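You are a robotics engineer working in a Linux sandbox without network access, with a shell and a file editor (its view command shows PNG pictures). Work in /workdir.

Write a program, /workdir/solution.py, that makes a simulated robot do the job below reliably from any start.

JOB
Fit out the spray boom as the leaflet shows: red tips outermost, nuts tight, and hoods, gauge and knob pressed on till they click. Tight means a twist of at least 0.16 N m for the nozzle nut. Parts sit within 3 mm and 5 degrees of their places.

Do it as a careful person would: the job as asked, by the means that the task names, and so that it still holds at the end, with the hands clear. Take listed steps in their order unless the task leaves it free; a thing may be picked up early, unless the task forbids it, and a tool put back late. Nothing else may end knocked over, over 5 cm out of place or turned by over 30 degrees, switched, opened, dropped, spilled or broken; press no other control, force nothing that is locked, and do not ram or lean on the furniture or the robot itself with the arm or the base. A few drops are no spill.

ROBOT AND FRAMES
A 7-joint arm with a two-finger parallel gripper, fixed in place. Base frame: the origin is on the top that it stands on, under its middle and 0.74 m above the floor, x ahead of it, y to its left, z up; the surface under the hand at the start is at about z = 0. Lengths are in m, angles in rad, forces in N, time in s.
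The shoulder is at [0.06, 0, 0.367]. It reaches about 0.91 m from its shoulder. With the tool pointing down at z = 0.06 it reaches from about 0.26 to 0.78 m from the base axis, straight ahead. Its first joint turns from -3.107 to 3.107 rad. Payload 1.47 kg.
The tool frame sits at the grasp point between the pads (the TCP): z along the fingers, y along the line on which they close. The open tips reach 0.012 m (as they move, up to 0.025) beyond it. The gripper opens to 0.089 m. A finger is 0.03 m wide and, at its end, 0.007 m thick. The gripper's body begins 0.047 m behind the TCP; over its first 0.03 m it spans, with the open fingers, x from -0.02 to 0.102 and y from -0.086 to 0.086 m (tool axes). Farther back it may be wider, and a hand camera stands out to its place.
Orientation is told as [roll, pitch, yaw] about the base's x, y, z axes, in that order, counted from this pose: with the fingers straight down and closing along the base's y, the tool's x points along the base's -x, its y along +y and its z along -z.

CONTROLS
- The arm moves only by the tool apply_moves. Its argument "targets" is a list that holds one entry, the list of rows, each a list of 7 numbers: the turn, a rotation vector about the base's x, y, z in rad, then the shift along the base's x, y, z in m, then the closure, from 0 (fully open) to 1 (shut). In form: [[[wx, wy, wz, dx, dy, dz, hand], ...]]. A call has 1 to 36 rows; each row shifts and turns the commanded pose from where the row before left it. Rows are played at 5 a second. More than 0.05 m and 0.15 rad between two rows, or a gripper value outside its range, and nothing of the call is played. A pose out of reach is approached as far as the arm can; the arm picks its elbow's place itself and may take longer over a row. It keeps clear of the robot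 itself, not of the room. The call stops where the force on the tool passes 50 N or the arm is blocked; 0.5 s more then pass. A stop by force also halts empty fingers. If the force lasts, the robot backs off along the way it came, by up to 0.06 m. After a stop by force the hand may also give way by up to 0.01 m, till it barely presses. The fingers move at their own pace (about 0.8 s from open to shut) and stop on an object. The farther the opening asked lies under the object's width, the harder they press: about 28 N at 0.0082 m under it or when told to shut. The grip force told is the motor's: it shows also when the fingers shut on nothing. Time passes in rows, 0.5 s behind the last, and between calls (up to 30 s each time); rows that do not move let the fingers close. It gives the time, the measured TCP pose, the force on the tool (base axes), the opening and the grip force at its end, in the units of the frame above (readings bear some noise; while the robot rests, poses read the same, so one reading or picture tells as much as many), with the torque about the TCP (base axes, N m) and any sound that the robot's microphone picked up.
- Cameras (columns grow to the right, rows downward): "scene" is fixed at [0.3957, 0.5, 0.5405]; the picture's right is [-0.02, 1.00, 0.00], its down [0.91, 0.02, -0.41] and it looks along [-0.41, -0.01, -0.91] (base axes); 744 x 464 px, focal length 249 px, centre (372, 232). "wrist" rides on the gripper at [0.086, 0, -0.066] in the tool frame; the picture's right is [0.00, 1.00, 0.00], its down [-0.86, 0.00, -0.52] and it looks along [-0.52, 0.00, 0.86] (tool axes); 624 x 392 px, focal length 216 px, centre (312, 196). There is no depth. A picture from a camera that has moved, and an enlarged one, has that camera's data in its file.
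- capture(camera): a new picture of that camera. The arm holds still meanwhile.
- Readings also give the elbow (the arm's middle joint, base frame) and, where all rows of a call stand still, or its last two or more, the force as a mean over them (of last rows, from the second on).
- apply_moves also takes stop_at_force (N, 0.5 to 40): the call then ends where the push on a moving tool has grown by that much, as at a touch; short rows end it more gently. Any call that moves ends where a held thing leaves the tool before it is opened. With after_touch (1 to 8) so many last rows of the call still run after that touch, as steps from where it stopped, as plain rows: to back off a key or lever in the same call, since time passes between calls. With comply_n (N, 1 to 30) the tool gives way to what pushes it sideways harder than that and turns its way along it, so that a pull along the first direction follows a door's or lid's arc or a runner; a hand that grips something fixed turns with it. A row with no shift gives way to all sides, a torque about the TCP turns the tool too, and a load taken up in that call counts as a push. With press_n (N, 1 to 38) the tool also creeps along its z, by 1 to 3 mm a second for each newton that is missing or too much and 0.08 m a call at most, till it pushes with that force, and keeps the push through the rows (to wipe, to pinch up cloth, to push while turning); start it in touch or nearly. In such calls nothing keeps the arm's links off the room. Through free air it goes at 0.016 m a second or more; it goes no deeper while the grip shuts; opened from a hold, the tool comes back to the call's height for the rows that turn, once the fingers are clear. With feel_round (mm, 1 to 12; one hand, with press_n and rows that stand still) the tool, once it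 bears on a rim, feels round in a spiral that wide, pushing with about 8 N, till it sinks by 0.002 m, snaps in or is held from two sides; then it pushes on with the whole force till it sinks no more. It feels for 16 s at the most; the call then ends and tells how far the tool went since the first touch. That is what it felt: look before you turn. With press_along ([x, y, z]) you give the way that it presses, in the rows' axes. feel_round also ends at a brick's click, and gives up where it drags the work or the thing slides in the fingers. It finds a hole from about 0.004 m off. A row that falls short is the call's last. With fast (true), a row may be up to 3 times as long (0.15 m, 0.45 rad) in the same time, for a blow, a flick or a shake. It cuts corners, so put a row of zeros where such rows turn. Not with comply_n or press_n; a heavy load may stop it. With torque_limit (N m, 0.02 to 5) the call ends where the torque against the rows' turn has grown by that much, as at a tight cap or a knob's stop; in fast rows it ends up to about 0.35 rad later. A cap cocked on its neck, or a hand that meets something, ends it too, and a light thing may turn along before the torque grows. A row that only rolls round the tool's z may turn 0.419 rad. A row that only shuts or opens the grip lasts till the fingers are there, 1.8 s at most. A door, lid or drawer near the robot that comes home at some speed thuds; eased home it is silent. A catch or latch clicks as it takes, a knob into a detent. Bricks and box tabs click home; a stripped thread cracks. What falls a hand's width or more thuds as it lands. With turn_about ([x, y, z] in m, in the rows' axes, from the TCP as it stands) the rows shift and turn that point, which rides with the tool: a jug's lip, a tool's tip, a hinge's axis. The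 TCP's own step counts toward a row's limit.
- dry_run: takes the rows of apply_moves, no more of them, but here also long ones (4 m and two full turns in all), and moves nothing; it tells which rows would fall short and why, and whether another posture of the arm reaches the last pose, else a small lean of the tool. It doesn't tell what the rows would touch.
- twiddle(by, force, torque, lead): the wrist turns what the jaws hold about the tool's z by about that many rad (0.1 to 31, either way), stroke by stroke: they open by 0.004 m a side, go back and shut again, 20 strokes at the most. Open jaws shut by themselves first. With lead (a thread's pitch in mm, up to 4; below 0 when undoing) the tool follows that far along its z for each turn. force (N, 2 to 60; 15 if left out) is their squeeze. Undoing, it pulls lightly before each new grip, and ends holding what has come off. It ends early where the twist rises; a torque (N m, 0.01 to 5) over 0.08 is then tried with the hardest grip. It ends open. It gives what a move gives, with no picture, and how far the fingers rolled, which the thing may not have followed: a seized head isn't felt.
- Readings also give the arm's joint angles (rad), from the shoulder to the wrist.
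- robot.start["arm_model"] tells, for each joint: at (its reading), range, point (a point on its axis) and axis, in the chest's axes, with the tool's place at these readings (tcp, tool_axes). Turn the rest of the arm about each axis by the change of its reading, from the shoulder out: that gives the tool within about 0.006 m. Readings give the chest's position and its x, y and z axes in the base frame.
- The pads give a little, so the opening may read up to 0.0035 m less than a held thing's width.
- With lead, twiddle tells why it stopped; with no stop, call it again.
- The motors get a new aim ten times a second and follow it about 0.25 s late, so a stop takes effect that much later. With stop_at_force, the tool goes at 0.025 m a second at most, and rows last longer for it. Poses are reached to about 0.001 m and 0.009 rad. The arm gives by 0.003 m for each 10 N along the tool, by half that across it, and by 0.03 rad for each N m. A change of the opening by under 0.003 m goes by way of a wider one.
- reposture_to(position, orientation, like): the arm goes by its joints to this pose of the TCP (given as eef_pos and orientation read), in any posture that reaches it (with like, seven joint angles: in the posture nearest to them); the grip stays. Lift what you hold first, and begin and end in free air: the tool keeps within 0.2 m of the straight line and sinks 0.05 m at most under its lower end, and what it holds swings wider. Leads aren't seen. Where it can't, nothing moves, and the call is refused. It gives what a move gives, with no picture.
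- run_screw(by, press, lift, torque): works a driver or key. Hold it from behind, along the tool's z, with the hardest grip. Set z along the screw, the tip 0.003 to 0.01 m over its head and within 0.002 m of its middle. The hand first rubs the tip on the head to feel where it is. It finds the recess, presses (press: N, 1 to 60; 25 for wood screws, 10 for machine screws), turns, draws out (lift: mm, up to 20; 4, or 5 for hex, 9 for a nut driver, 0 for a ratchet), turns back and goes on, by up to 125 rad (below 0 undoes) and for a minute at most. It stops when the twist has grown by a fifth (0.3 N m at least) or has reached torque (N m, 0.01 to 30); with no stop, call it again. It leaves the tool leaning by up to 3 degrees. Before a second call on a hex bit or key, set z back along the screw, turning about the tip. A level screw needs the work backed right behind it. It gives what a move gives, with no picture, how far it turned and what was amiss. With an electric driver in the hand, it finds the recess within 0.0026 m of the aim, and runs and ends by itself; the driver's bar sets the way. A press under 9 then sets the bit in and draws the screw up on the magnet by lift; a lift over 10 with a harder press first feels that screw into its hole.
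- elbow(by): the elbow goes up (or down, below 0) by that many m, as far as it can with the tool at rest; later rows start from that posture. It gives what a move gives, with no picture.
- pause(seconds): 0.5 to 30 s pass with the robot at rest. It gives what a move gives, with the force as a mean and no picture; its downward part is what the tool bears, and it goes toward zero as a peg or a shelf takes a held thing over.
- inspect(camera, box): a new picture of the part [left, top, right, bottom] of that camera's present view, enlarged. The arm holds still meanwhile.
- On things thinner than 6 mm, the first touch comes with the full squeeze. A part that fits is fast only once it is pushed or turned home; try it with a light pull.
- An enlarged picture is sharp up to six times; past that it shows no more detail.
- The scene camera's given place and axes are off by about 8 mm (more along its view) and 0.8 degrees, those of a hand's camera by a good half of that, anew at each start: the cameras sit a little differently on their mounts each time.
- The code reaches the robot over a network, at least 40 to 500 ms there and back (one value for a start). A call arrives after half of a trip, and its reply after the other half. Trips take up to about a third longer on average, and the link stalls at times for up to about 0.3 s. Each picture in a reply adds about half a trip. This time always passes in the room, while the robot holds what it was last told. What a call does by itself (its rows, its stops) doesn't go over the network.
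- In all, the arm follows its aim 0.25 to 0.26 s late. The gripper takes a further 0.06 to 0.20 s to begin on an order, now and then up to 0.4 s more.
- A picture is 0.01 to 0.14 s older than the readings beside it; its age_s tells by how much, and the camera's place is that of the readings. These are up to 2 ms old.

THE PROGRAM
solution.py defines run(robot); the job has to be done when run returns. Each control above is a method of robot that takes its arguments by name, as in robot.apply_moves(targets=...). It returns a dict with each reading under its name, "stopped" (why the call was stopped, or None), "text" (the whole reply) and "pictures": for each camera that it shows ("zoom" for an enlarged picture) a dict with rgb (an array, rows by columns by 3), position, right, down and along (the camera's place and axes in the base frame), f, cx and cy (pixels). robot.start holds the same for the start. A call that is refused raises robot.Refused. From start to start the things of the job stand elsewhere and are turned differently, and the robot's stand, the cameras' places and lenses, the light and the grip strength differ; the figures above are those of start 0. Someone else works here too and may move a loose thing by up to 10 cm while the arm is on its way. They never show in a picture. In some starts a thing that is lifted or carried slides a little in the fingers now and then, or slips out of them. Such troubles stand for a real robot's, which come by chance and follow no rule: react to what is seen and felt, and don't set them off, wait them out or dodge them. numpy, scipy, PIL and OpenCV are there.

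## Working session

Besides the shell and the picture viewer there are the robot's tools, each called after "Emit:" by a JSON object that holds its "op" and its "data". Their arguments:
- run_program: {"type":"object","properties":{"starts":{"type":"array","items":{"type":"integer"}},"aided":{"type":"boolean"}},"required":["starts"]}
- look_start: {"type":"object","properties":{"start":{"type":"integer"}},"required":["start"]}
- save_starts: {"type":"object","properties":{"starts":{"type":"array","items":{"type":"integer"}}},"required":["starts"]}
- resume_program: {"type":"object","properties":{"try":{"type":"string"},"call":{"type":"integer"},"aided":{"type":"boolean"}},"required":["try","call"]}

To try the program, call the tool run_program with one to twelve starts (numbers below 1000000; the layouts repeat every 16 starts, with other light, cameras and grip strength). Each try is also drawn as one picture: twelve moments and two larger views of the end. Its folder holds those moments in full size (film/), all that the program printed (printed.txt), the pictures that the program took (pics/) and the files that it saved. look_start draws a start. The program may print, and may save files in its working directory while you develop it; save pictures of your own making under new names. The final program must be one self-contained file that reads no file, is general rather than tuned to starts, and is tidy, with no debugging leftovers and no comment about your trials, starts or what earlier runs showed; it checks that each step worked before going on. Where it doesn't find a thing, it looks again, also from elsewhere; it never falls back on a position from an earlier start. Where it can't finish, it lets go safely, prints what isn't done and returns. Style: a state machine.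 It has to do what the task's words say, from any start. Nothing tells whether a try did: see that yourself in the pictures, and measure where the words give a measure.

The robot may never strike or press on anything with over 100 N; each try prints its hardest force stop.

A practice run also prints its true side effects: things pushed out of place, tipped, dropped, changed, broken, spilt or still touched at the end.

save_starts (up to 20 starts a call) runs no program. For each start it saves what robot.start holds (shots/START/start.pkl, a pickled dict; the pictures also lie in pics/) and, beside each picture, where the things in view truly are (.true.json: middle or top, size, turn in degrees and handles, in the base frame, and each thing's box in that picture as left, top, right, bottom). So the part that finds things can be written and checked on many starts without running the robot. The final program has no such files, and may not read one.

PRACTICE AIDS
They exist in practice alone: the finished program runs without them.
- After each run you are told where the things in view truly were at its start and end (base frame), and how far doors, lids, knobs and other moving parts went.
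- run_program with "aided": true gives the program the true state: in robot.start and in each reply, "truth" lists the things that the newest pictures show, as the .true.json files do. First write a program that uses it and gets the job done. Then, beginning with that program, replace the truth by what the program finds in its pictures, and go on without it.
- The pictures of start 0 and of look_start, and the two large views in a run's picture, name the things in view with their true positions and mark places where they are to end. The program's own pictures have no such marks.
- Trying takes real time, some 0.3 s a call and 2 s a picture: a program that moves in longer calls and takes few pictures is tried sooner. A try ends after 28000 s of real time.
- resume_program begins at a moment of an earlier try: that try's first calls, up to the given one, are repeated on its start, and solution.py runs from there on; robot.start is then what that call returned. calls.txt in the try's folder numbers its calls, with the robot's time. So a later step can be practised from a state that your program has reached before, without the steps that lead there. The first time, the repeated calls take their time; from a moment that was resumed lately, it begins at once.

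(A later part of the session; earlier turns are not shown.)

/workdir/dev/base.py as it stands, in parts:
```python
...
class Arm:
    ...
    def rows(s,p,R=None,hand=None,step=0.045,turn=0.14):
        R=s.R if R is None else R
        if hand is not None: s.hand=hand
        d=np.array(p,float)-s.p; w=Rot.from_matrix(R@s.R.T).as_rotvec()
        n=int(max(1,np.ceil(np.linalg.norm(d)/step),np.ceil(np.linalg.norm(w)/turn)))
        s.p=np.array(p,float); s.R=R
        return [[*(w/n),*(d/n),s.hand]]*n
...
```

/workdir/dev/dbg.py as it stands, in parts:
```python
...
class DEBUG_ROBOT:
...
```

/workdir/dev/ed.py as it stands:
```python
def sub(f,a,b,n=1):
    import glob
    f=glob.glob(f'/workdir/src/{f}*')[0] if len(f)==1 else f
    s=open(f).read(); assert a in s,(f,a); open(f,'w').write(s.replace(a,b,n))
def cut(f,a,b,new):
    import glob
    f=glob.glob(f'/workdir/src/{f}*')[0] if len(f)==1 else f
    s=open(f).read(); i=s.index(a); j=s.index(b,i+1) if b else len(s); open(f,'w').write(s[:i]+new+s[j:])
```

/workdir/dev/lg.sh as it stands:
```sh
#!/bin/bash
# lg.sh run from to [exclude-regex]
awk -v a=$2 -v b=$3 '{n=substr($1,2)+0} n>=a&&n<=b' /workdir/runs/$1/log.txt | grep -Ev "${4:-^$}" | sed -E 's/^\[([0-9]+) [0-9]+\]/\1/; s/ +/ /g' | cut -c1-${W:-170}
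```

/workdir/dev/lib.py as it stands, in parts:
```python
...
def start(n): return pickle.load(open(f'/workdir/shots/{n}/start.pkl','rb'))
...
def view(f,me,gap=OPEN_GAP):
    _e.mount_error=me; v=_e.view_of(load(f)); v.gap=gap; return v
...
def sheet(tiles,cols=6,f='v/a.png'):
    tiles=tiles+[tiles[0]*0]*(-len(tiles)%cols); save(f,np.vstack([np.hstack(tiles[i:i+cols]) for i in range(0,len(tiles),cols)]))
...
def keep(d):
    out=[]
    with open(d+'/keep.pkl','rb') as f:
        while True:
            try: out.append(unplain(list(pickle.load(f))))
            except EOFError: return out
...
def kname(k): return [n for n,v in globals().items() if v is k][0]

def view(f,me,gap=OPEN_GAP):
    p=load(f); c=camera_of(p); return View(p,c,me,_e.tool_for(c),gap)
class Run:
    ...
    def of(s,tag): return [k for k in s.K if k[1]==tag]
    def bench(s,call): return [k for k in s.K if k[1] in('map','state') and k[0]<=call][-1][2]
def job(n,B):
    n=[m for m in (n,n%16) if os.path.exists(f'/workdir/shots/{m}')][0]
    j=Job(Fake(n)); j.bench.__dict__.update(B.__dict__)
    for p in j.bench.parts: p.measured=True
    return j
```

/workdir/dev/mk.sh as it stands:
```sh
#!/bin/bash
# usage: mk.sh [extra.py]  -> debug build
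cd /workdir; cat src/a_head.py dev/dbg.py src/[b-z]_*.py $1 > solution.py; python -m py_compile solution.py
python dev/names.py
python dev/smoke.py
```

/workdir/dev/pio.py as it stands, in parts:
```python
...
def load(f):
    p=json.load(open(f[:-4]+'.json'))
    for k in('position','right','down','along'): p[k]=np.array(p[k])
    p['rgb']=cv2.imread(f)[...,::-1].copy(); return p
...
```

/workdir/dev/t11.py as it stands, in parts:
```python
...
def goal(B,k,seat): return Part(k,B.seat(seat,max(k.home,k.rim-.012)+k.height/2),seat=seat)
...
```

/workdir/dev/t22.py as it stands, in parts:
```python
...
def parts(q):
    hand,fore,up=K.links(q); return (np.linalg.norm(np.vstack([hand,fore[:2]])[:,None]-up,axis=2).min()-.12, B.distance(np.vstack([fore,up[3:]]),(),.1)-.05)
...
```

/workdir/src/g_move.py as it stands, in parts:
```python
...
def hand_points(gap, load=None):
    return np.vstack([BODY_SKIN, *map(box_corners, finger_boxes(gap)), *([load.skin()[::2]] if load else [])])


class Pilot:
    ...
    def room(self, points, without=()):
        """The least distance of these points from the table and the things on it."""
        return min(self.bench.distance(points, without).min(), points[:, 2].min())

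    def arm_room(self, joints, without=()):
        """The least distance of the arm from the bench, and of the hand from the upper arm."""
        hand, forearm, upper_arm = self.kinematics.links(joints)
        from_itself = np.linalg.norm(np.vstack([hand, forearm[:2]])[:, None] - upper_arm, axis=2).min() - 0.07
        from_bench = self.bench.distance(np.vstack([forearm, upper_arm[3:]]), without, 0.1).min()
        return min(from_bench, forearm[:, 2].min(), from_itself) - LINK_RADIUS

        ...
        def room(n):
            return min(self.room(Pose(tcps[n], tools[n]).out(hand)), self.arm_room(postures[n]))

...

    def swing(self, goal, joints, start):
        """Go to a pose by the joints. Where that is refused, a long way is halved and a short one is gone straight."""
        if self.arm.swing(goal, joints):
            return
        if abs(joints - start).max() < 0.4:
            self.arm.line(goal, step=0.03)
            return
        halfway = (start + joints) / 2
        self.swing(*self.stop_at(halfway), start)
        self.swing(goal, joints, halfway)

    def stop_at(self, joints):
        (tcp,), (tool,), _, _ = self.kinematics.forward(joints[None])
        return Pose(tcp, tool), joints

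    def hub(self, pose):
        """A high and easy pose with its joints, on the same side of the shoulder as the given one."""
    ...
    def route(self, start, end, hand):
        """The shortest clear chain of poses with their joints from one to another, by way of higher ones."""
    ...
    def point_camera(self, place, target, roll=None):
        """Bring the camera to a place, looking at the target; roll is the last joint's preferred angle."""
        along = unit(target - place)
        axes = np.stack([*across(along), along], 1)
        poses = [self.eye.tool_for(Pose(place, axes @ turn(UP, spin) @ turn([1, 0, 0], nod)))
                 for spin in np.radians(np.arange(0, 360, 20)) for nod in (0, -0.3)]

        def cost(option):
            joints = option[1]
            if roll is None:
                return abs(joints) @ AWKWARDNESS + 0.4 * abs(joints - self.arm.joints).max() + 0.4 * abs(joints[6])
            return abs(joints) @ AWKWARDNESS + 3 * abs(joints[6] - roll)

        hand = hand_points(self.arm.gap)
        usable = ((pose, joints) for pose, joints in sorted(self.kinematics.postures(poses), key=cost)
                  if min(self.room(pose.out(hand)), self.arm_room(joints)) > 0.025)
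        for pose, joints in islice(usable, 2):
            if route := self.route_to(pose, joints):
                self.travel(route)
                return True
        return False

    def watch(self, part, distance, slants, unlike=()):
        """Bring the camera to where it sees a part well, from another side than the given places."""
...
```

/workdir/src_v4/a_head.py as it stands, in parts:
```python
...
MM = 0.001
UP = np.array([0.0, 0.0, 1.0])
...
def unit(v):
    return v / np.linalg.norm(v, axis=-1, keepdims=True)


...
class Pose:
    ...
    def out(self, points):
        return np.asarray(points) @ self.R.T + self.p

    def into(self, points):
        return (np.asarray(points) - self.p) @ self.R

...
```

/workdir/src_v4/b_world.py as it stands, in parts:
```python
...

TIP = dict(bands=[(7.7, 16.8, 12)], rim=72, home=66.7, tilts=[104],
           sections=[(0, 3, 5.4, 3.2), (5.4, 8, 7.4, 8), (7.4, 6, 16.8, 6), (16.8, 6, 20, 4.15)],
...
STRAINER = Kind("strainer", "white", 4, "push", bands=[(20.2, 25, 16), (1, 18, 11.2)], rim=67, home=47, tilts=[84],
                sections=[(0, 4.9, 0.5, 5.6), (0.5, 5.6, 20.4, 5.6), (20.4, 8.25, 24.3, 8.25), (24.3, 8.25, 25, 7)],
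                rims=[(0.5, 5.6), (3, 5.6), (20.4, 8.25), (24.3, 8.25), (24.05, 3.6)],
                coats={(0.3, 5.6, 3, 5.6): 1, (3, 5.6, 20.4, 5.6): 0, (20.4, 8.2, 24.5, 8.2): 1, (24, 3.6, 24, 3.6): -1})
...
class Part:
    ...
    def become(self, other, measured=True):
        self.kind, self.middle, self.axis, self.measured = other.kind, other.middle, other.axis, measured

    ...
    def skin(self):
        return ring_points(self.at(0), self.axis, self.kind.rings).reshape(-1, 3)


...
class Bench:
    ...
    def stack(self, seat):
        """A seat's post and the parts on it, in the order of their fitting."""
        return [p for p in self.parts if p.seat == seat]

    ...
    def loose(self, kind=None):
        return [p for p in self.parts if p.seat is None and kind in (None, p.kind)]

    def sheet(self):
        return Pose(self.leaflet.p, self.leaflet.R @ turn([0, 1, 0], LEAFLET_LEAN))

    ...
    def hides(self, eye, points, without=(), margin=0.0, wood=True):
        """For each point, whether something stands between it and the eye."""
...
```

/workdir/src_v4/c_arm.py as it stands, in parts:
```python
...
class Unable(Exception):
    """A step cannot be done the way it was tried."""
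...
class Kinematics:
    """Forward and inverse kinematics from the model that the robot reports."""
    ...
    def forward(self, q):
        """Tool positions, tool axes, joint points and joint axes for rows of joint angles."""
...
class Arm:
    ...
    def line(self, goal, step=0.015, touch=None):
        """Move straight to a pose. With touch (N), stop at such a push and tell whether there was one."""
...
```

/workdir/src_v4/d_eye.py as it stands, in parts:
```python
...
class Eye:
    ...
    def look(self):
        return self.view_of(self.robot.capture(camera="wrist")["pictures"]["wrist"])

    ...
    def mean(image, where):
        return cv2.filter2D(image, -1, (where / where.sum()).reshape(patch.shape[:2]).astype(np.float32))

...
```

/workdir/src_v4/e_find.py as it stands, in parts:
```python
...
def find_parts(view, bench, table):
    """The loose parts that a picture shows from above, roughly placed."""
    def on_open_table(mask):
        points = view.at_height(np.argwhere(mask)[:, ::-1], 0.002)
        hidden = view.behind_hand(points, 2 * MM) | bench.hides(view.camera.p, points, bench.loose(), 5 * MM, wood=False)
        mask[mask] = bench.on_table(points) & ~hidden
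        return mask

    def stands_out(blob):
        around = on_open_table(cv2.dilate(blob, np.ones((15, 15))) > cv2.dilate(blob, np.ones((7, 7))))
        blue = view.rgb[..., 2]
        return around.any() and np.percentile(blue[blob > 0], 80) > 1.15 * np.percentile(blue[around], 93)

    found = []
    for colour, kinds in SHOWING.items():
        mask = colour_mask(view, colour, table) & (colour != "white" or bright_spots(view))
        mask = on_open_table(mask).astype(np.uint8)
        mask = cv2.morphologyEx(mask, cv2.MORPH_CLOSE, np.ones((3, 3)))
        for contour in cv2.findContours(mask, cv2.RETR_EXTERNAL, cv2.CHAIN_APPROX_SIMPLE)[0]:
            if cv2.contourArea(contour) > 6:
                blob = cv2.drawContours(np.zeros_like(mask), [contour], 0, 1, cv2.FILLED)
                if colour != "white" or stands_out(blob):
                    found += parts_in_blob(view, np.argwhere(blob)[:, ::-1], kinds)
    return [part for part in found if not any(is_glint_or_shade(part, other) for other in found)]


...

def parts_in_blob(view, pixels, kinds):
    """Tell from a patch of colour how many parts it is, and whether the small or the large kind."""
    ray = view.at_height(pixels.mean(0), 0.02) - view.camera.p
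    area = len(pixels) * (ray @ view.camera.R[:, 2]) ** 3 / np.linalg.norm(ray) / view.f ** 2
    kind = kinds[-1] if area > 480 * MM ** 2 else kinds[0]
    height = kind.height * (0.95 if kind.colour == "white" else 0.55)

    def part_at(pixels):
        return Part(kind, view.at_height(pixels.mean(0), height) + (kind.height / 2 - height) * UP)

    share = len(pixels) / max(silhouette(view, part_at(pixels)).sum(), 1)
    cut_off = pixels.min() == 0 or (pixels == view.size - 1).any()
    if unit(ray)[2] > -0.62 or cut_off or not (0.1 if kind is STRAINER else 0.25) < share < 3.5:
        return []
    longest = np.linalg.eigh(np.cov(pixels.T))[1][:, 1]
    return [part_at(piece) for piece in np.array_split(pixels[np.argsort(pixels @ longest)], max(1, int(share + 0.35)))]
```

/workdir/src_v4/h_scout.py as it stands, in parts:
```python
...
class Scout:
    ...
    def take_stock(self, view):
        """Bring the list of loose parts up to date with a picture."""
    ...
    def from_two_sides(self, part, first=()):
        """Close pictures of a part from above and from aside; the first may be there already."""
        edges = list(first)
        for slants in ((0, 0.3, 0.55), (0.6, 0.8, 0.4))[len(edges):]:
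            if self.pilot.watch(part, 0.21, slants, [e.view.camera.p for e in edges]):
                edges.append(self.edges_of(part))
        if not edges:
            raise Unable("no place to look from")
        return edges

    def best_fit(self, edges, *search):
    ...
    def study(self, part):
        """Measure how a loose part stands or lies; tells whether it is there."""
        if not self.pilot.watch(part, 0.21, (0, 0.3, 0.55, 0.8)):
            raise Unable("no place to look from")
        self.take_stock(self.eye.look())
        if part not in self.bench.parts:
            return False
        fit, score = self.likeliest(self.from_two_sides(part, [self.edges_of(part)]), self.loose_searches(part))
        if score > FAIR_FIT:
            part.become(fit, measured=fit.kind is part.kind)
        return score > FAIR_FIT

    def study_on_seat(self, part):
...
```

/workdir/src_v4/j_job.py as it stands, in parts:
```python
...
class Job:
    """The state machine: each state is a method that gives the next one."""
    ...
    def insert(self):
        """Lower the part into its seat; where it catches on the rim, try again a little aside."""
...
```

```bash
cd /workdir && dev/lg.sh 027_start210 801 850 '== (recover|choose|examine)|STEP' | uniq | head -50; echo; grep -B6 -A3 "stopped on its way" runs/027_start220/log.txt | cut -c1-260
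```

```text
801 TESTDROP hood [ 0.0245 -0.2577 0.1734]
803 TROUBLE Unable('test drop') [ 0.2663 -0.1646 0.1732] 0.0474
804 == search
807 search [ 0.02 -0.3 0.02] 1891 [1, 0, 0, 0, 4, 1, 1]
814 fit hood 2 [ 0.2475 -0.1799 0.0249] 0.8507 err [-0.5 0.1 -0.1] tilt 0/0
814 TROUBLE Unable('no place to look from') [ 0.2751 -0.1697 0.1642] 0.0617
815 TROUBLE Unable('no place to look from') [ 0.275 -0.168 0.2146] 0.0617
815 !! GIVE UP hood
815 TROUBLE Unable('no place to look from') [ 0.275 -0.168 0.2146] 0.0617
815 !! GIVE UP hood
815 TROUBLE Unable('no place to look from') [ 0.275 -0.168 0.2146] 0.0617
815 !! GIVE UP hood
815 TROUBLE Unable('no place to look from') [ 0.275 -0.168 0.2146] 0.0617
815 !! GIVE UP hood
822 fit gauge 2 [0.3758 0.2145 0.018 ] 0.3106 err [ 2.8 16.5 3. ] tilt 0/46
822 fit gauge 2 [0.3737 0.1975 0.0153] 0.7256 err [ 0.7 -0.5 0.3] tilt 49/46
822 == plan
822 plan gauge 1.1136
822 PLAN gauge -> tee tilt 0->0 slant 0 foot [-11. 0. 20.] hc 0.52 lean 0 play 12 cost 0.60
822 == approach
827 fit gauge 1 [0.3695 0.1854 0.018 ] 0.1287 err [ -3.5 -12.6 3. ] tilt 0/46
828 !! changed gauge False
835 fit gauge 2 [0.376 0.1992 0.03 ] 0.1896 err [ 3. 1.2 15. ] tilt 180/46
835 fit gauge 2 [0.373 0.1967 0.0153] 0.5141 err [ 0. -1.3 0.3] tilt 49/46
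835 fit gauge 2 [0.3761 0.1975 0.0158] 0.4381 err [ 3.1 -0.5 0.8] tilt 45/46
835 fit strainer 2 [0.3694 0.1785 0.0245] 0.0 err [-110.6 93.5 -34.5] tilt 180/0
835 fit strainer 2 [0.3802 0.1832 0.0074] 0.0 err [-99.8 98.2 -51.6] tilt 84/0
835 fit strainer 2 [0.3772 0.1863 0.0182] 0.0 err [-102.8 101.3 -40.8] tilt 139/0
835 == plan
835 plan gauge inf
835 plan gauge 1.7641
835 plan gauge inf
835 TROUBLE Unable('no way to grip the part') [0.3464 0.1521 0.1255] 0.0536
843 fit gauge 2 [0.3745 0.204 0.018 ] 0.2735 err [1.5 6. 3. ] tilt 180/46
843 fit gauge 2 [0.3732 0.197 0.0153] 0.543 err [ 0.2 -1. 0.3] tilt 49/46
843 fit gauge 2 [0.3733 0.1985 0.0152] 0.7709 err [0.3 0.5 0.2] tilt 45/46
843 == plan
843 plan gauge inf
843 plan gauge 1.6911
843 plan gauge inf
843 TROUBLE Unable('no way to grip the part') [0.3667 0.184 0.1573] 0.0536
845 refused [ 0.442 -0.316 0.087 2.843 0.599 0.358 2.087] [ 0.442 -0.0443 0.6038 3.0956 0.7029 -0.3364 0.7237] it found no way there; nothing moved
847 refused [ 0.457 -0.18 0.328 2.971 0.649 0.01 1.4 ] [ 0.442 -0.0443 0.6038 3.0956 0.7029 -0.3364 0.7237] it found no way there; nothing moved
849 refused [ 0.323 -0.126 0.559 3.046 0.525 -0.155 1.185] [ 0.442 -0.0443 0.6038 3.0956 0.7029 -0.3364 0.7237] it found no way there; nothing moved

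[981 1755] search [0.42 0.08 0.02] 860 [0, 1, 1, 0, 0, 0, 0]
[981 1755] search [-0.42 -0.04  0.02] 853 [0, 1, 1, 0, 0, 0, 0]
[984 1760] search [ 0.02 -0.5   0.02] 715 [0, 1, 1, 0, 0, 0, 0]
[984 1760] search [ 0.42 -0.02  0.02] 711 [0, 1, 1, 0, 0, 0, 0]
[985 1763]   > reposture_to the force on the tool passed its limit at 50 N (the readings are from after the stop); the commanded pose is now the measured one pop
[985 1763] OTHER POSTURE [ 1.32 -0.58 -0.01  3.08  0.06  0.78 -0.64] [-0.62  0.   -0.37  2.76 -0.19  0.52 -0.56]
[985 1763] TROUBLE Unable('the arm was stopped on its way (the force on the tool passed its limit at 50 N (the readings are from after the stop); the commanded pose is now the measured one)') [ 0.2126 -0.2524  0.117 ] 0.0463
[985 1763] == recover
[986 1765] == choose
[986 1765] STEP knob ['tap'] 5
```

```bash
cd /workdir && export OMP_NUM_THREADS=1 OPENBLAS_NUM_THREADS=1 && cat > dev/t49.py <<'EOF'
from lib import *
r=Run('runs/027_start220'); j=job(220,r.bench(985)); P=j.pilot; hand=hand_points(.046)
S=[k for k in r.of('swing') if 975<k[0]<990]
for k in S: print(k[0],k[2].round(2),k[3].round(2),P.stop_at(k[2])[0].p)
a=[k for k in S if k[0]<985][-1][3]; b=[k for k in S if k[0]==985][0][2]
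for q in np.linspace(a,b,11):
    p=P.stop_at(q)[0]; print(q.round(2),p.p.round(3),p.R[:,2].round(2),round(P.room(p.out(hand)),3),round(P.arm_room(q),3))
print([(kname(p.kind),r.B.boom.into(p.middle).round(3)) for p in r.bench(990).loose()])
print([(kname(p.kind),p.middle.round(3)) for p in j.bench.stack('nozzle 1')])
EOF
python dev/t49.py
```

```text
976 [-1.55  0.7   0.56  2.18 -0.01 -0.14 -0.65] [-1.54  0.7   0.55  2.18 -0.04 -0.14 -0.62] [ 0.409  -0.4778  0.1142]
979 [-1.9  -0.45  0.05  3.08 -0.38  0.61  2.13] [-1.9  -0.45  0.05  3.07 -0.38  0.61  2.13] [-0.0329 -0.1958  0.1451]
982 [-1.79  0.29  0.05  2.76 -0.18 -0.44  0.01] [-1.76  0.29  0.02  2.75 -0.2  -0.44  0.03] [ 0.02   -0.4339  0.1289]
985 [ 1.32 -0.58 -0.01  3.08  0.06  0.78 -0.64] [-0.62  0.   -0.37  2.76 -0.19  0.52 -0.56] [0.1018 0.1885 0.1593]
987 [-0.77 -0.48 -0.04  2.87  0.33  0.72 -1.58] [-0.73 -0.48 -0.08  2.87  0.31  0.72 -1.57] [ 0.288  -0.1832  0.2151]
[-1.76  0.29  0.02  2.75 -0.2  -0.44  0.03] [ 0.02  -0.435  0.128] [-0.   -0.52 -0.86] 0.06 0.05
[-1.45  0.2   0.01  2.78 -0.17 -0.32 -0.04] [ 0.141 -0.411  0.133] [ 0.12 -0.44 -0.89] 0.06 0.05
[-1.14  0.11  0.01  2.82 -0.14 -0.2  -0.11] [ 0.246 -0.354  0.137] [ 0.19 -0.35 -0.92] 0.06 0.05
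[-0.84  0.03  0.01  2.85 -0.12 -0.07 -0.18] [ 0.324 -0.271  0.141] [ 0.23 -0.24 -0.94] 0.06 0.05
[-0.53 -0.06  0.01  2.88 -0.09  0.05 -0.24] [ 0.371 -0.172  0.144] [ 0.23 -0.14 -0.96] 0.036 0.05
[-0.22 -0.15  0.    2.91 -0.07  0.17 -0.31] [ 0.383 -0.069  0.148] [ 0.19 -0.06 -0.98] 0.031 0.05
[ 0.09 -0.23  0.    2.95 -0.04  0.29 -0.38] [0.364 0.027 0.151] [ 0.14 -0.   -0.99] 0.051 0.05
[ 0.39 -0.32 -0.    2.98 -0.01  0.42 -0.44] [0.317 0.106 0.153] [ 0.06  0.02 -1.  ] 0.06 0.05
[ 0.7  -0.41 -0.    3.01  0.01  0.54 -0.51] [0.251 0.161 0.155] [-0.01  0.   -1.  ] 0.06 0.05
[ 1.01 -0.49 -0.01  3.04  0.04  0.66 -0.58] [0.176 0.189 0.157] [-0.06 -0.04 -1.  ] 0.035 0.05
[ 1.32 -0.58 -0.01  3.08  0.06  0.78 -0.64] [0.102 0.188 0.159] [-0.08 -0.12 -0.99] 0.03 0.05
[('BLUE_TIP', array([-0.052,  0.103,  0.01 ])), ('RED_TIP', array([-0.034, -0.142,  0.01 ]))]
[('SPIGOT', array([ 0.212, -0.255,  0.054])), ('STRAINER', array([ 0.212, -0.255,  0.06 ])), ('RED_TIP', array([ 0.212, -0.255,  0.077])), ('NUT', array([ 0.212, -0.255,  0.068])), ('HOOD', array([ 0.212, -0.255,  0.068]))]
```

```bash
cd /workdir && export OMP_NUM_THREADS=1 OPENBLAS_NUM_THREADS=1 && sed -n '982,987p' runs/027_start220/calls.txt; cat > dev/t50.py <<'EOF'
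from lib import *
import re
K=Kinematics(start(0)); rows=[]
for d in sorted(glob.glob('runs/02[4-9]*')+glob.glob('runs/01[78]*')):
    try: S=[k for k in keep(d) if k[1]=='swing']
    except Exception: continue
    C={int(l.split()[0]):(float(l.split()[1]),l.split()[3]) for l in open(d+'/calls.txt') if l[0].isdigit()}
    for a,b in zip(S,S[1:]):
        between=[C[n][1] for n in range(a[0]+1,b[0])]
        if between.count('apply_moves')>1 or 'twiddle' in between or abs(b[2]-b[3]).max()>1.5: continue
        q=np.linspace(a[3],b[3],15); t=K.forward(q)[0]; u=t[-1]-t[0]; s=np.clip((t-t[0])@u/(u@u+1e-12),0,1)
        dev=np.linalg.norm(t-t[0]-np.outer(s,u),axis=1).max(); sink=min(t[0,2],t[-1,2])-t[:,2].min()
        rows.append((d[5:],b[0],C[b[0]][0]-C[b[0]-1][0],abs(b[3]-a[3]),np.linalg.norm(np.diff(t,axis=0),axis=1).sum(),dev,sink,len(between),a[3],b[3],b[2]))
pickle.dump(rows,open('/tmp/sw.pkl','wb')); print(len(rows))
import matplotlib; matplotlib.use('Agg'); import matplotlib.pyplot as plt
EOF
python dev/t50.py 2>&1 | tail -2; python - <<'EOF'
import pickle,numpy as np
np.set_printoptions(suppress=True,precision=2,linewidth=200)
R=pickle.load(open('/tmp/sw.pkl','rb'))
print('dev',np.percentile([r[5] for r in R],[50,90,99,100]),sum(r[5]>.2 for r in R),'sink',np.percentile([r[6] for r in R],[50,90,99,100]),sum(r[6]>.05 for r in R))
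D=[r for r in R if r[7]==0]; print(len(D))
for lo in np.arange(0,4.5,.3):
    t=[r[2] for r in D if lo<=r[3].max()<lo+.3]
    if t: print(round(lo,1),len(t),np.percentile(t,[0,10,50,90,100]))
print('end posture off',np.percentile([abs(r[9]-r[10]).max() for r in R],[50,90,99,100]))
EOF
```

```text
982 1760.1 s apply_moves
983 1760.2 s capture
984 1763.1 s reposture_to
985 1765.0 s apply_moves
986 1767.0 s reposture_to
987 1767.9 s apply_moves
                            ~^^^^^^
KeyError: 896Traceback (most recent call last):
  File "<stdin>", line 3, in <module>
FileNotFoundError: [Errno 2] No such file or directory: '/tmp/sw.pkl'
```

```bash
cd /workdir && export OMP_NUM_THREADS=1 OPENBLAS_NUM_THREADS=1 && sed -i 's/C={int(l.split()\[0\]):/C={int(l.split()[0])+1:/; s/^import matplotlib.*//; s/        between=/        if C.get(b[0],(0,0))[1]!="reposture_to": continue\n        between=/' dev/t50.py; python dev/t50.py 2>&1 | tail -2; cat > dev/t51.py <<'EOF'
import pickle,numpy as np
np.set_printoptions(suppress=True,precision=2,linewidth=200)
R=pickle.load(open('/tmp/sw.pkl','rb'))
print('dev',np.percentile([r[5] for r in R],[50,90,99,100]),sum(r[5]>.2 for r in R),'sink',np.percentile([r[6] for r in R],[50,90,99,100]),sum(r[6]>.05 for r in R))
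D=[r for r in R if r[7]==0]; print(len(D))
for lo in np.arange(0,4.5,.3):
    t=[r[2] for r in D if lo<=r[3].max()<lo+.3]
    if t: print(round(lo,1),len(t),np.percentile(t,[0,10,50,90,100]))
print('end posture off',np.percentile([abs(r[9]-r[10]).max() for r in R],[50,90,99,100]))
EOF
python dev/t51.py
```

```text
615
dev [0.01 0.13 0.32 0.49] 32 sink [0.   0.01 0.04 0.06] 4
329
0.0 86 [0.9  1.   1.9  3.65 5.6 ]
0.3 36 [1.   1.2  1.65 4.15 4.7 ]
0.6 50 [0.9 1.1 1.7 3.5 5.5]
0.9 42 [1.   1.11 1.9  2.79 4.9 ]
1.2 43 [1.   1.12 2.2  3.28 4.6 ]
1.5 27 [1.1  1.36 1.9  3.   3.8 ]
1.8 12 [1.2  1.3  1.9  3.73 4.  ]
2.1 17 [1.1  1.26 3.2  3.84 4.  ]
2.4 10 [1.   1.36 1.7  2.53 3.7 ]
2.7 3 [1.8  1.8  1.8  2.36 2.5 ]
3.0 1 [2.6 2.6 2.6 2.6 2.6]
3.3 2 [1.7  1.73 1.85 1.97 2.  ]
end posture off [0.02 0.07 0.2  0.39]
```

```bash
cd /workdir && export OMP_NUM_THREADS=1 OPENBLAS_NUM_THREADS=1 && cat > dev/x2.py <<'EOF'

def run(robot):
    j=Job(DEBUG_ROBOT(robot)); P=j.pilot; A=j.arm
    hi=[-0.4,0,2.1,0,1,0]
    seq=[[1.5,*hi],[1.0,*hi],[0,*hi],[1.5,*hi],[-.2,*hi],[1.7,*hi],[-.5,*hi],[2,*hi],[1,*hi],[1,-.4,0,2.1,0,1,2],[1,-.4,0,2.1,0,1,-2],[1,-.4,0,2.1,2,1,-2]]
    for n,q in enumerate(seq):
        q=np.array(q,float); q0=A.joints; t0=A.reply['t']
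        t=P.kinematics.forward(np.linspace(q0,q,15))[0]; u=t[-1]-t[0]; s=np.clip((t-t[0])@u/(u@u+1e-12),0,1)
        ok=A.swing(*P.stop_at(q))
        print(ok,round(abs(q-q0).max(),2),'dev',round(np.linalg.norm(t-t[0]-np.outer(s,u),axis=1).max(),3),'dt',round(A.reply['t']-t0,2))
        if n in(3,6): print(A.reply['text'][:330].replace('\n',' | '))
EOF
dev/mk.sh dev/x2.py
```

```text
Traceback (most recent call last):
  File "/workdir/dev/smoke.py", line 8, in <module>
    try: runpy.run_path('/workdir/solution.py')['run'](R())
         ~~~~~~~~~~~~~~~~~~~~~~~~~~~~~~~~~~~~~~~~~~~~~^^^^^
  File "/workdir/solution.py", line 2017, in run
    ok=A.swing(*P.stop_at(q))
  File "/workdir/solution.py", line 603, in swing
    self.note(self.robot.reposture_to(position=goal.p.tolist(), orientation=orientation_of(goal.R),
              ~~~~~~~~~~~~~~~~~~~~~~~^^^^^^^^^^^^^^^^^^^^^^^^^^^^^^^^^^^^^^^^^^^^^^^^^^^^^^^^^^^^^^
  File "/workdir/solution.py", line 140, in f
    r=getattr(s.r,n)(**k); _STATE['t']=r.get('t',_STATE['t'])
      ~~~~~~~^^^^^^^
AttributeError: 'R' object has no attribute 'reposture_to'
```

Emit:
{"op": "run_program", "data": {"starts": [0], "aided": true}}

```text
start 0: the program ran to its end; ended at 37 s after 12 calls; force stops 0; side effects: none; picture: runs/028_start0/film.png
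truly, at the start (base frame, m): gauze strainer middle [0.434, 0.567, 0.013], turned -162.0 degrees; red spray tip middle [0.09, 0.33, 0.01], turned 85.0 degrees; gauze strainer middle [0.188, 0.746, 0.013], turned 49.0 degrees; blue spray tip middle [0.277, 0.463, 0.01], turned 63.0 degrees; gauze strainer middle [0.276, 0.353, 0.013], turned -41.0 degrees; gauze strainer middle [0.156, 0.345, 0.013], turned -23.0 degrees; red spray tip middle [0.275, 0.221, 0.01], turned 106.0 degrees; nozzle nut middle [0.407, 0.682, 0.011], turned -34.0 degrees; drift hood middle [0.337, 0.58, 0.025], turned 124.0 degrees; nozzle nut middle [0.154, 0.701, 0.011], turned -168.0 degrees; drift hood middle [0.112, 0.426, 0.025], turned 133.0 degrees; nozzle nut middle [0.266, -0.221, 0.011], turned 39.0 degrees; drift hood middle [0.378, -0.055, 0.025], turned -90.0 degrees; nozzle nut middle [0.224, -0.165, 0.011], turned -175.0 degrees; drift hood middle [0.289, -0.083, 0.025], turned -106.0 degrees; pressure gauge middle [0.273, 0.132, 0.018], turned -2.0 degrees
truly, at the end (base frame, m): gauze strainer middle [0.434, 0.567, 0.013], turned -162.0 degrees; red spray tip middle [0.09, 0.33, 0.01], turned 85.0 degrees; gauze strainer middle [0.188, 0.746, 0.013], turned 49.0 degrees; blue spray tip middle [0.277, 0.463, 0.01], turned 63.0 degrees; gauze strainer middle [0.276, 0.353, 0.013], turned -41.0 degrees; gauze strainer middle [0.156, 0.345, 0.013], turned -23.0 degrees; red spray tip middle [0.275, 0.221, 0.01], turned 106.0 degrees; nozzle nut middle [0.407, 0.682, 0.011], turned -34.0 degrees; drift hood middle [0.337, 0.58, 0.025], turned 124.0 degrees; nozzle nut middle [0.154, 0.701, 0.011], turned -168.0 degrees; drift hood middle [0.112, 0.426, 0.025], turned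 133.0 degrees; nozzle nut middle [0.266, -0.221, 0.011], turned 39.0 degrees; drift hood middle [0.378, -0.055, 0.025], turned -90.0 degrees; nozzle nut middle [0.224, -0.165, 0.011], turned -175.0 degrees; drift hood middle [0.289, -0.083, 0.025], turned -106.0 degrees; pressure gauge middle [0.273, 0.132, 0.018], turned -2.0 degrees
True 1.51 dev 0.012 dt 2.5
True 0.44 dev 0.014 dt 1.3
True 1.02 dev 0.056 dt 2.1
True 1.5 dev 0.123 dt 3.3
t: 9.2 | eef_pos: [0.0936, 0.4567, 0.4996] | orientation: [0.004, 0.443, -1.644] | force: [-0.3, 0.0, -0.3] | wrist_torque: [-0.01, 0.02, 0.01] | finger_gap: 0.0888 | gripper_force: 0.1 | joint angles: [1.457, -0.401, 0.033, 2.101, 0.016, 0.998, -0.01] | elbow: [0.0508, -0.0663, 0.6589] | chest position: [0.0, 0.0, 0.3669] | chest axes: [[1.0, 0.0,
True 1.66 dev 0.155 dt 3.4
True 1.89 dev 0.191 dt 2.9
True 2.15 dev 0.251 dt 3.2
t: 18.7 | eef_pos: [0.462, -0.2196, 0.4997] | orientation: [0.002, 0.442, 2.639] | force: [1.3, 0.2, -0.2] | wrist_torque: [-0.01, 0.03, -0.02] | finger_gap: 0.0888 | gripper_force: 0.2 | joint angles: [-0.49, -0.4, -0.007, 2.1, -0.007, 1.0, 0.007] | elbow: [0.0034, 0.03, 0.659] | chest position: [0.0, 0.0, 0.3669] | chest axes: [[1.0, -0.0001, 0.0
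True 2.49 dev 0.314 dt 3.7
True 0.94 dev 0.056 dt 2.7
True 1.99 dev 0.0 dt 3.8
True 3.98 dev 0.0 dt 5.2
True 2.0 dev 0.077 dt 3.1
```

```bash
cd /workdir && export OMP_NUM_THREADS=1 OPENBLAS_NUM_THREADS=1 && cat > /tmp/e.py <<'EOF'
import sys; sys.path.insert(0,'dev')
from ed import *
cut('g','    def swing(self','    def stop_at','''    def swing(self, goal, joints, start):
        """Go to a pose by the joints, in pieces so straight that the robot has no cause to choose a way of its own.

        A piece that is refused is halved, and in the end gone straight.
        """
        halfway, turns = self.stop_at((start + joints) / 2), abs(joints - start)
        bulge = halfway[0].p - (self.stop_at(start)[0].p + goal.p) / 2
        if turns[:6].max() < 1.2 and np.linalg.norm(bulge * [1, 1, 3]) < 0.09 and self.arm.swing(goal, joints):
            return
        if turns.max() < 0.3:
            self.arm.line(goal, step=0.03)
        else:
            self.swing(*halfway, start)
            self.swing(goal, joints, halfway[1])

''')
EOF
python /tmp/e.py; cat > dev/t52.py <<'EOF'
from lib import *
import lib
r=Run('runs/027_start210'); S=[s for s in r.of('state') if s[0]==815][0]
j=job(210,S[2]); P=j.pilot
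q=[k for k in r.of('swing') if k[0]<=815][-1][3]
j.arm.pose,j.arm.joints=P.stop_at(q); j.arm.gap=.0617
P.travel=lambda route:print('   travel',route[-1][0].p)
print(q)
for p in j.bench.loose():
    print(kname(p.kind),p.middle,r.B.boom.into(p.middle),P.watch(p,.21,(0,.3,.55,.8)), j.bench.hides(p.middle+.21*UP,p.skin()[::3]+.002*UP,[p]).mean())
print([(kname(p.kind),p.middle) for p in r.bench(843).loose()])
tiles=[]
for n,p in r.pic.items():
    if 803<p[0]<844: 
        im=cv2.resize(r.view(n).rgb,(312,196),interpolation=cv2.INTER_AREA); cv2.putText(im,f"{n} {p[0]}",(2,13),0,.45,(255,255,0)); tiles.append(im)
sheet(tiles,4)
EOF
python dev/t52.py
```

```text
[-0.515 -0.058 -0.079  2.608 -0.133  0.962  0.356]
   travel [0.3115 0.1534 0.1431]
GAUGE [0.3713 0.1872 0.018 ] [-0.1499  0.0651  0.018 ] True 0.0
   travel [0.2891 0.0475 0.1351]
KNOB [ 0.2885 -0.0213  0.01  ] [-0.0611 -0.1409  0.01  ] True 0.0
   travel [ 0.2509 -0.1669  0.15  ]
HOOD [ 0.2062 -0.2192  0.0249] [ 0.0206 -0.3391  0.0249] True 0.0
   travel [0.5052 0.3918 0.15  ]
HOOD [0.5498 0.444  0.0249] [-0.2051  0.3729  0.0249] True 0.0
   travel [0.7423 0.2061 0.15  ]
HOOD [0.8101 0.2174 0.0249] [0.1392 0.3966 0.0249] True 0.0
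   travel [0.304  0.1887 0.1376]
STRAINER [0.3639 0.2226 0.0125] [-0.1801  0.0848  0.0125] True 0.0
   travel [ 0.2717 -0.1155  0.15  ]
HOOD [ 0.2475 -0.1799  0.0249] [ 0.0221 -0.2821  0.0249] True 0.03125
NUT [ 0.2473 -0.1803  0.0105] [ 0.0222 -0.2826  0.0105] False 1.0
[('GAUGE', array([0.373 , 0.1967, 0.0153])), ('KNOB', array([ 0.2885, -0.0213,  0.01  ])), ('HOOD', array([ 0.2062, -0.2192,  0.0249])), ('HOOD', array([0.5498, 0.444 , 0.0249])), ('HOOD', array([0.8101, 0.2174, 0.0249])), ('GAUGE', array([0.3737, 0.1975, 0.0153])), ('HOOD', array([ 0.2475, -0.1799,  0.0249])), ('NUT', array([ 0.2473, -0.1803,  0.0105]))]
```

View /workdir/v/a.png

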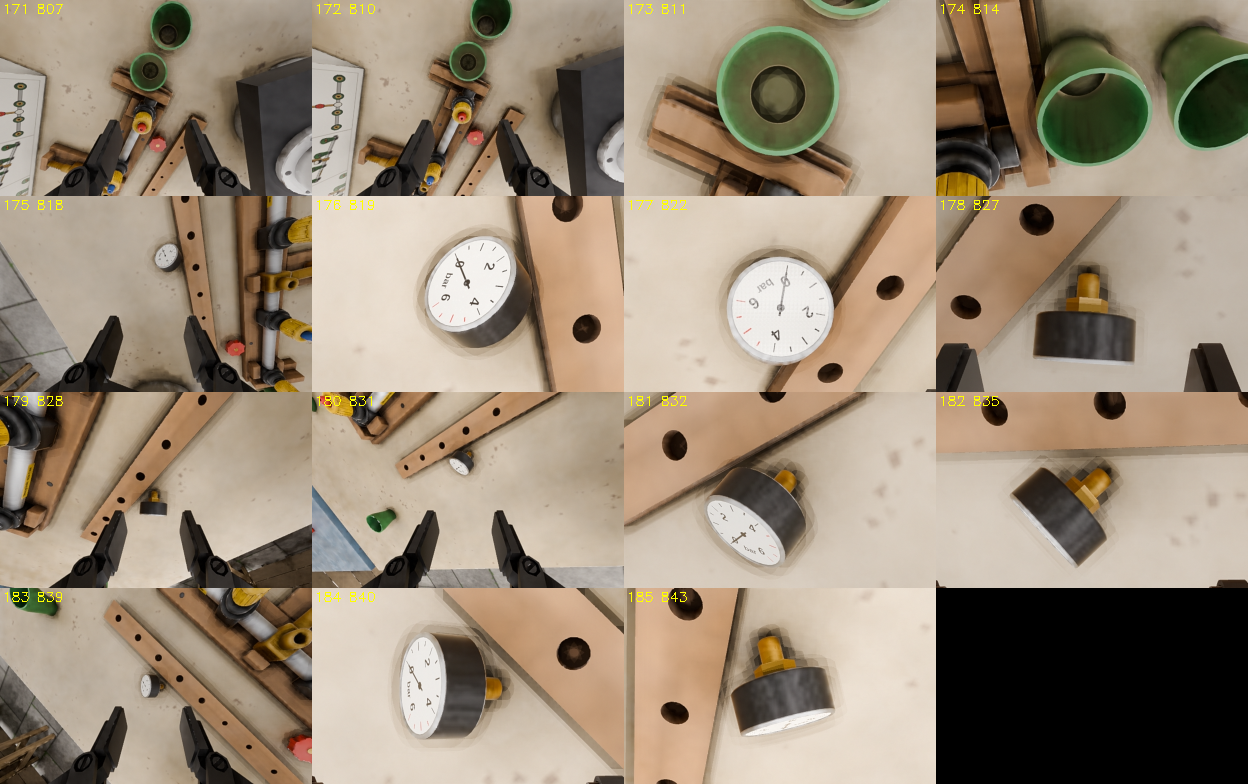

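```bash
cd /workdir && export OMP_NUM_THREADS=1 OPENBLAS_NUM_THREADS=1 && cat > /tmp/e.py <<'EOF'
import sys; sys.path.insert(0,'dev')
from ed import *
cut('e','    return [part for part in found if not any(is_glint','def parts_in_blob','''    return [part for part in found if not any(is_spot_on(part, other, view.camera.p) for other in found)]


def is_spot_on(part, other, eye):
    """Whether a seeming part is only a glint on another, or a patch within a larger one."""
    offset = other.middle - part.middle
    glint = part.kind is STRAINER and other.kind is not STRAINER and np.linalg.norm(offset) < other.kind.span + 2 * MM
    within = np.linalg.norm(np.cross(offset, unit(part.middle - eye))) < 0.8 * other.kind.radius
    return glint or (within and part.kind.span < other.kind.span)


''')
sub('h','''            raise Unable("no place to look from")
        self.take_stock(self.eye.look())
''','''            return False
        self.take_stock(self.eye.look())
''')
sub('h','''            part.become(fit, measured=fit.kind is part.kind)
''','''            part.become(fit, measured=fit.kind is part.kind)
            self.bench.drop_doubles(part)
''')
sub('b','''    def sheet(self):''','''    def drop_doubles(self, part):
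        """Strike out the loose parts that were thought to be where this one is."""
        for other in self.loose():
            if other is not part and np.linalg.norm(other.middle - part.middle) < 0.8 * part.kind.radius:
                self.parts.remove(other)

    def sheet(self):''')
EOF
python /tmp/e.py; dev/lg.sh 027_start208 444 554 '== |search' | uniq | cut -c1-110 | head -60;  dev/lg.sh 027_start211 1029 1218 '== |search|foot|refused|STEP| plan ' | uniq | cut -c1-130 | head -70
```

```text
444 !! forget blue tip [0.256 0.652 0.01 ]
444 STEP blue tip ['nozzle 3'] 2
460 fit blue tip 2 [0.234 0.8503 0.01 ] 0.319 err [ 0. -2.7 1. ] tilt 180/42
460 fit blue tip 2 [0.2346 0.8555 0.0075] 0.2927 err [ 0.6 2.5 -1.5] tilt 104/42
460 fit blue tip 2 [0.2331 0.8508 0.0121] 0.4998 err [-0.9 -2.2 3.1] tilt 140/42
460 plan blue tip inf
460 TROUBLE Unable('no way to grip the part') [0.2124 0.7182 0.0771] 0.0021
461 STEP blue tip ['nozzle 3'] 4
468 fit blue tip 2 [0.2258 0.8631 0.01 ] 0.0 err [ -4.2 -27.9 1. ] tilt 180/42
468 fit blue tip 2 [0.2407 0.8626 0.0075] 0.0 err [ 10.7 -28.4 -1.5] tilt 104/42
468 fit blue tip 2 [0.2444 0.8644 0.0107] 0.0 err [ 14.4 -26.6 1.7] tilt 85/42
468 !! forget blue tip [0.233 0.851 0.012]
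468 STEP blue tip ['nozzle 3'] 5
471 !! forget blue tip [0.231 0.881 0.01 ]
471 STEP blue tip ['nozzle 3'] 6
478 fit blue tip 2 [0.2269 0.918 0.01 ] 0.3156 err [ 0.9 -9. 1. ] tilt 180/42
478 fit blue tip 2 [0.2275 0.9269 0.0075] 0.294 err [ 1.5 -0.1 -1.5] tilt 104/42
478 fit blue tip 2 [0.2246 0.9258 0.0118] 0.4689 err [-1.4 -1.2 2.8] tilt 41/42
478 !! forget blue tip [0.227 0.917 0.01 ]
478 STEP blue tip ['nozzle 3'] 7
554 !! GIVE UP blue tip
554 STEP nut ['nozzle 1', 'nozzle 2', 'nozzle 4'] 1
1029 TESTDROP gauge [-0.097 0.0493 0.1407]
1031 TROUBLE Unable('test drop') [0.3979 0.1393 0.1406] 0.0337
1043 fit gauge 2 [0.4317 0.1077 0.03 ] 0.2167 err [ 10.7 -10.3 9. ] tilt 180/90
1043 fit gauge 2 [0.4208 0.1181 0.021 ] 0.6206 err [-0.2 0.1 -0. ] tilt 90/90
1043 fit gauge 2 [0.4173 0.1165 0.0248] 0.4179 err [-3.7 -1.5 3.8] tilt 97/90
1043 fit strainer 2 [0.4331 0.1144 0.0245] 0.0246 
1043 fit strainer 2 [0.4186 0.0996 0.0194] 0.0545 
1043 fit strainer 2 [0.4332 0.1145 0.0222] 0.0241 
1050 fit nut 2 [0.4125 0.1272 0.0105] 0.1015 err [-68.5 43.2 -58.5] tilt 0/0
1050 fit nut 2 [0.4238 0.1088 0.0138] 0.3467 err [-57.2 24.8 -55.2] tilt 90/0
1050 fit nut 2 [0.4158 0.1135 0.018 ] 0.3853 err [-65.2 29.5 -51. ] tilt 63/0
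1050 !! forget nut [0.419 0.12 0.011]
1055 fit gauge 1 [0.4212 0.1175 0.021 ] 0.7438 err [ 0.2 -0.5 -0. ] tilt 90/90
1058 TROUBLE Unable('something is under the fingers') [0.4243 0.1024 0.0433] 0.0537
1071 fit gauge 2 [0.4234 0.1161 0.018 ] 0.2944 err [ 2.4 -1.9 -3. ] tilt 0/90
1071 fit gauge 2 [0.4347 0.1053 0.021 ] 0.5716 err [ 13.7 -12.7 -0. ] tilt 90/90
1071 fit gauge 2 [0.4193 0.121 0.0253] 0.4476 err [-1.7 3. 4.3] tilt 101/90
1071 fit strainer 2 [0.4118 0.1214 0.0125] 0.0 
1071 fit strainer 2 [0.4336 0.1184 0.0194] 0.0 
1071 fit strainer 2 [0.4118 0.122 0.015 ] 0.0 
1078 fit nut 2 [0.4113 0.1261 0.0105] 0.1688 err [-69.7 41.1 -58.5] tilt 0/0
1078 fit nut 2 [0.4102 0.1204 0.0258] 0.2635 err [-70.8 35.4 -43.2] tilt 90/0
1078 fit nut 2 [0.4151 0.1159 0.0262] 0.3119 err [-65.9 30.9 -42.8] tilt 122/0
1078 !! forget nut [0.416 0.123 0.011]
1083 fit gauge 1 [0.4362 0.1046 0.021 ] 0.5146 err [ 15.2 -13.4 0. ] tilt 90/90
1086 pick miss [ 0.1819 -0.2738 0.2556]
1087 gap 0.0416 0.0416 [ 0.1819 -0.2738 0.5556]
1095 HELD true-guess (tool) [ 16.1 -0.2 -11.6] tilt 180
1095 !! held off gauge [ 16.1 -0.2 -11.6] 180
1095 in hand [-0.0273 0.0042 0.1459] 0.4575 err [ 0.1 0.2 -19.9] tilt 0/180
1102 TROUBLE Unable('the part does not go in') [0.4422 0.0245 0.0764] 0.0416
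1119 fit post 2 [0.4312 0.0351 0.0487] 0.811 
1119 seat tee [ 0.0189 -0.0652 0.0003]
1126 fit gauge 2 [0.3042 0.2476 0.018 ] 0.7165 err [ 0.2 -0.4 -0. ] tilt 180/180
1133 fit nut 2 [0.3042 0.242 0.0105] 0.2836 err [-176.8 157. -58.5] tilt 0/0
1133 fit nut 2 [0.307 0.2523 0.0138] 0.2668 err [-174. 167.3 -55.2] tilt 90/0
1133 fit nut 2 [0.3007 0.2521 0.0166] 0.3064 err [-180.3 167.1 -52.4] tilt 17/0
1133 !! forget nut [0.304 0.248 0.011]
1133 !! relocate gauge 180 90
1139 fit gauge 1 [0.3049 0.2485 0.018 ] 0.4508 err [ 0.9 0.5 -0. ] tilt 180/180
1140 !! changed gauge False
1147 fit gauge 2 [0.304 0.2477 0.018 ] 0.675 err [ 0. -0.3 0. ] tilt 180/180
1154 fit nut 2 [0.3098 0.2461 0.0105] 0.2811 err [-171.2 161.1 -58.5] tilt 0/0
1154 fit nut 2 [0.3018 0.2451 0.0138] 0.2275 err [-179.2 160.1 -55.2] tilt 90/0
1154 fit nut 2 [0.3015 0.241 0.0158] 0.3015 err [-179.5 156. -53.2] tilt 42/0
1154 !! forget nut [0.303 0.244 0.011]
1154 !! relocate gauge 180 90
1159 fit gauge 1 [0.3033 0.2465 0.018 ] 0.6474 err [-0.7 -1.5 -0. ] tilt 180/180
1165 pick miss [-0.0161 0.4199 0.2796]
1166 gap 0.0418 0.0416 [-0.0161 -0.5801 0.4796]
1187 fit gauge 2 [0.3426 0.2916 0.018 ] 0.1823 err [-3.4 2.6 -3. ] tilt 0/90
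1187 fit gauge 2 [0.3462 0.2883 0.021 ] 0.5928 err [ 0.2 -0.7 -0. ] tilt 90/90
1187 fit gauge 2 [0.3436 0.2893 0.0206] 0.5117 err [-2.4 0.3 -0.4] tilt 82/90
1187 fit strainer 2 [0.3583 0.2902 0.0125] 0.0 
1187 fit strainer 2 [0.3438 0.2995 0.0074] 0.178 
1187 fit strainer 2 [0.3553 0.2841 0.0128] 0.0 
1194 fit nut 2 [0.3407 0.2991 0.0105] 0.1251 err [-140.3 214.1 -58.5] tilt 0/0
1194 fit nut 2 [0.3559 0.2794 0.0138] 0.1521 err [-125.1 194.4 -55.2] tilt 90/0
1194 fit nut 2 [0.3455 0.2827 0.0169] 0.3873 err [-135.5 197.7 -52.1] tilt 17/0
1194 !! forget nut [0.354 0.285 0.011]
1200 fit gauge 1 [0.3461 0.2885 0.021 ] 0.8175 err [ 0.1 -0.5 -0. ] tilt 90/90
1203 pick miss [-0.1168 0.6545 0.2154]
1204 gap 0.0408 0.0416 [-0.1168 0.6545 -0.0846]
1211 HELD true-guess (tool) [-0.6 -0.3 -0.4] tilt 0
1211 in hand [-0.1756 -0.0274 0.1012] 0.6262 err [ 0.3 -0.1 -0.6] tilt 0/0
1215 > apply_moves None snap
1218 fit gauge 1 [0.4328 0.0365 0.0655] 0.6917 err [1.8 1.5 1.5] tilt 0/0
1218 judge [ 1.6068 1.3614 -9.0384] 0.1641
```

```bash
cd /workdir && export OMP_NUM_THREADS=1 OPENBLAS_NUM_THREADS=1 && python - <<'EOF'
import sys; sys.path.insert(0,'dev')
from ed import *
sub('b','tilts=[104]','tilts=[104, 42]')
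EOF
ls v | head -50; ls runs/00[4-6]_start0/pics | grep png | tr '\n' ' '
```

```text
a.png
b.png
c.png
sc0.png
sc1.png
000_scene.png 000_wrist.png 002_wrist.png 003_zoom.png 004_zoom.png 005_zoom.png 006_zoom.png 009_wrist.png 011_wrist.png 000_scene.png 000_wrist.png 002_wrist.png 003_zoom.png 004_zoom.png 005_zoom.png 006_zoom.png 010_wrist.png 011_zoom.png 012_zoom.png 013_zoom.png 014_zoom.png 015_zoom.png 019_wrist.png 020_zoom.png 021_zoom.png 022_zoom.png 023_zoom.png 024_zoom.png 025_zoom.png 026_zoom.png 000_scene.png 000_wrist.png 003_wrist.png 007_wrist.png 010_wrist.png 014_wrist.png 017_wrist.png 021_wrist.png 024_wrist.png 028_wrist.png 032_wrist.png 036_wrist.png 039_wrist.png 077_zoom.png 080_zoom.png 084_zoom.png 088_zoom.png 
```

```bash
cd /workdir && python - <<'EOF'
import cv2,numpy as np
a=[cv2.resize(cv2.imread(f'runs/005_start0/pics/00{n}_zoom.png'),(624,392)) for n in (3,4,5,6)]
cv2.imwrite('v/a.png',np.vstack([np.hstack(a[:2]),np.hstack(a[2:])]))
EOF
```

```text
(no output)
```

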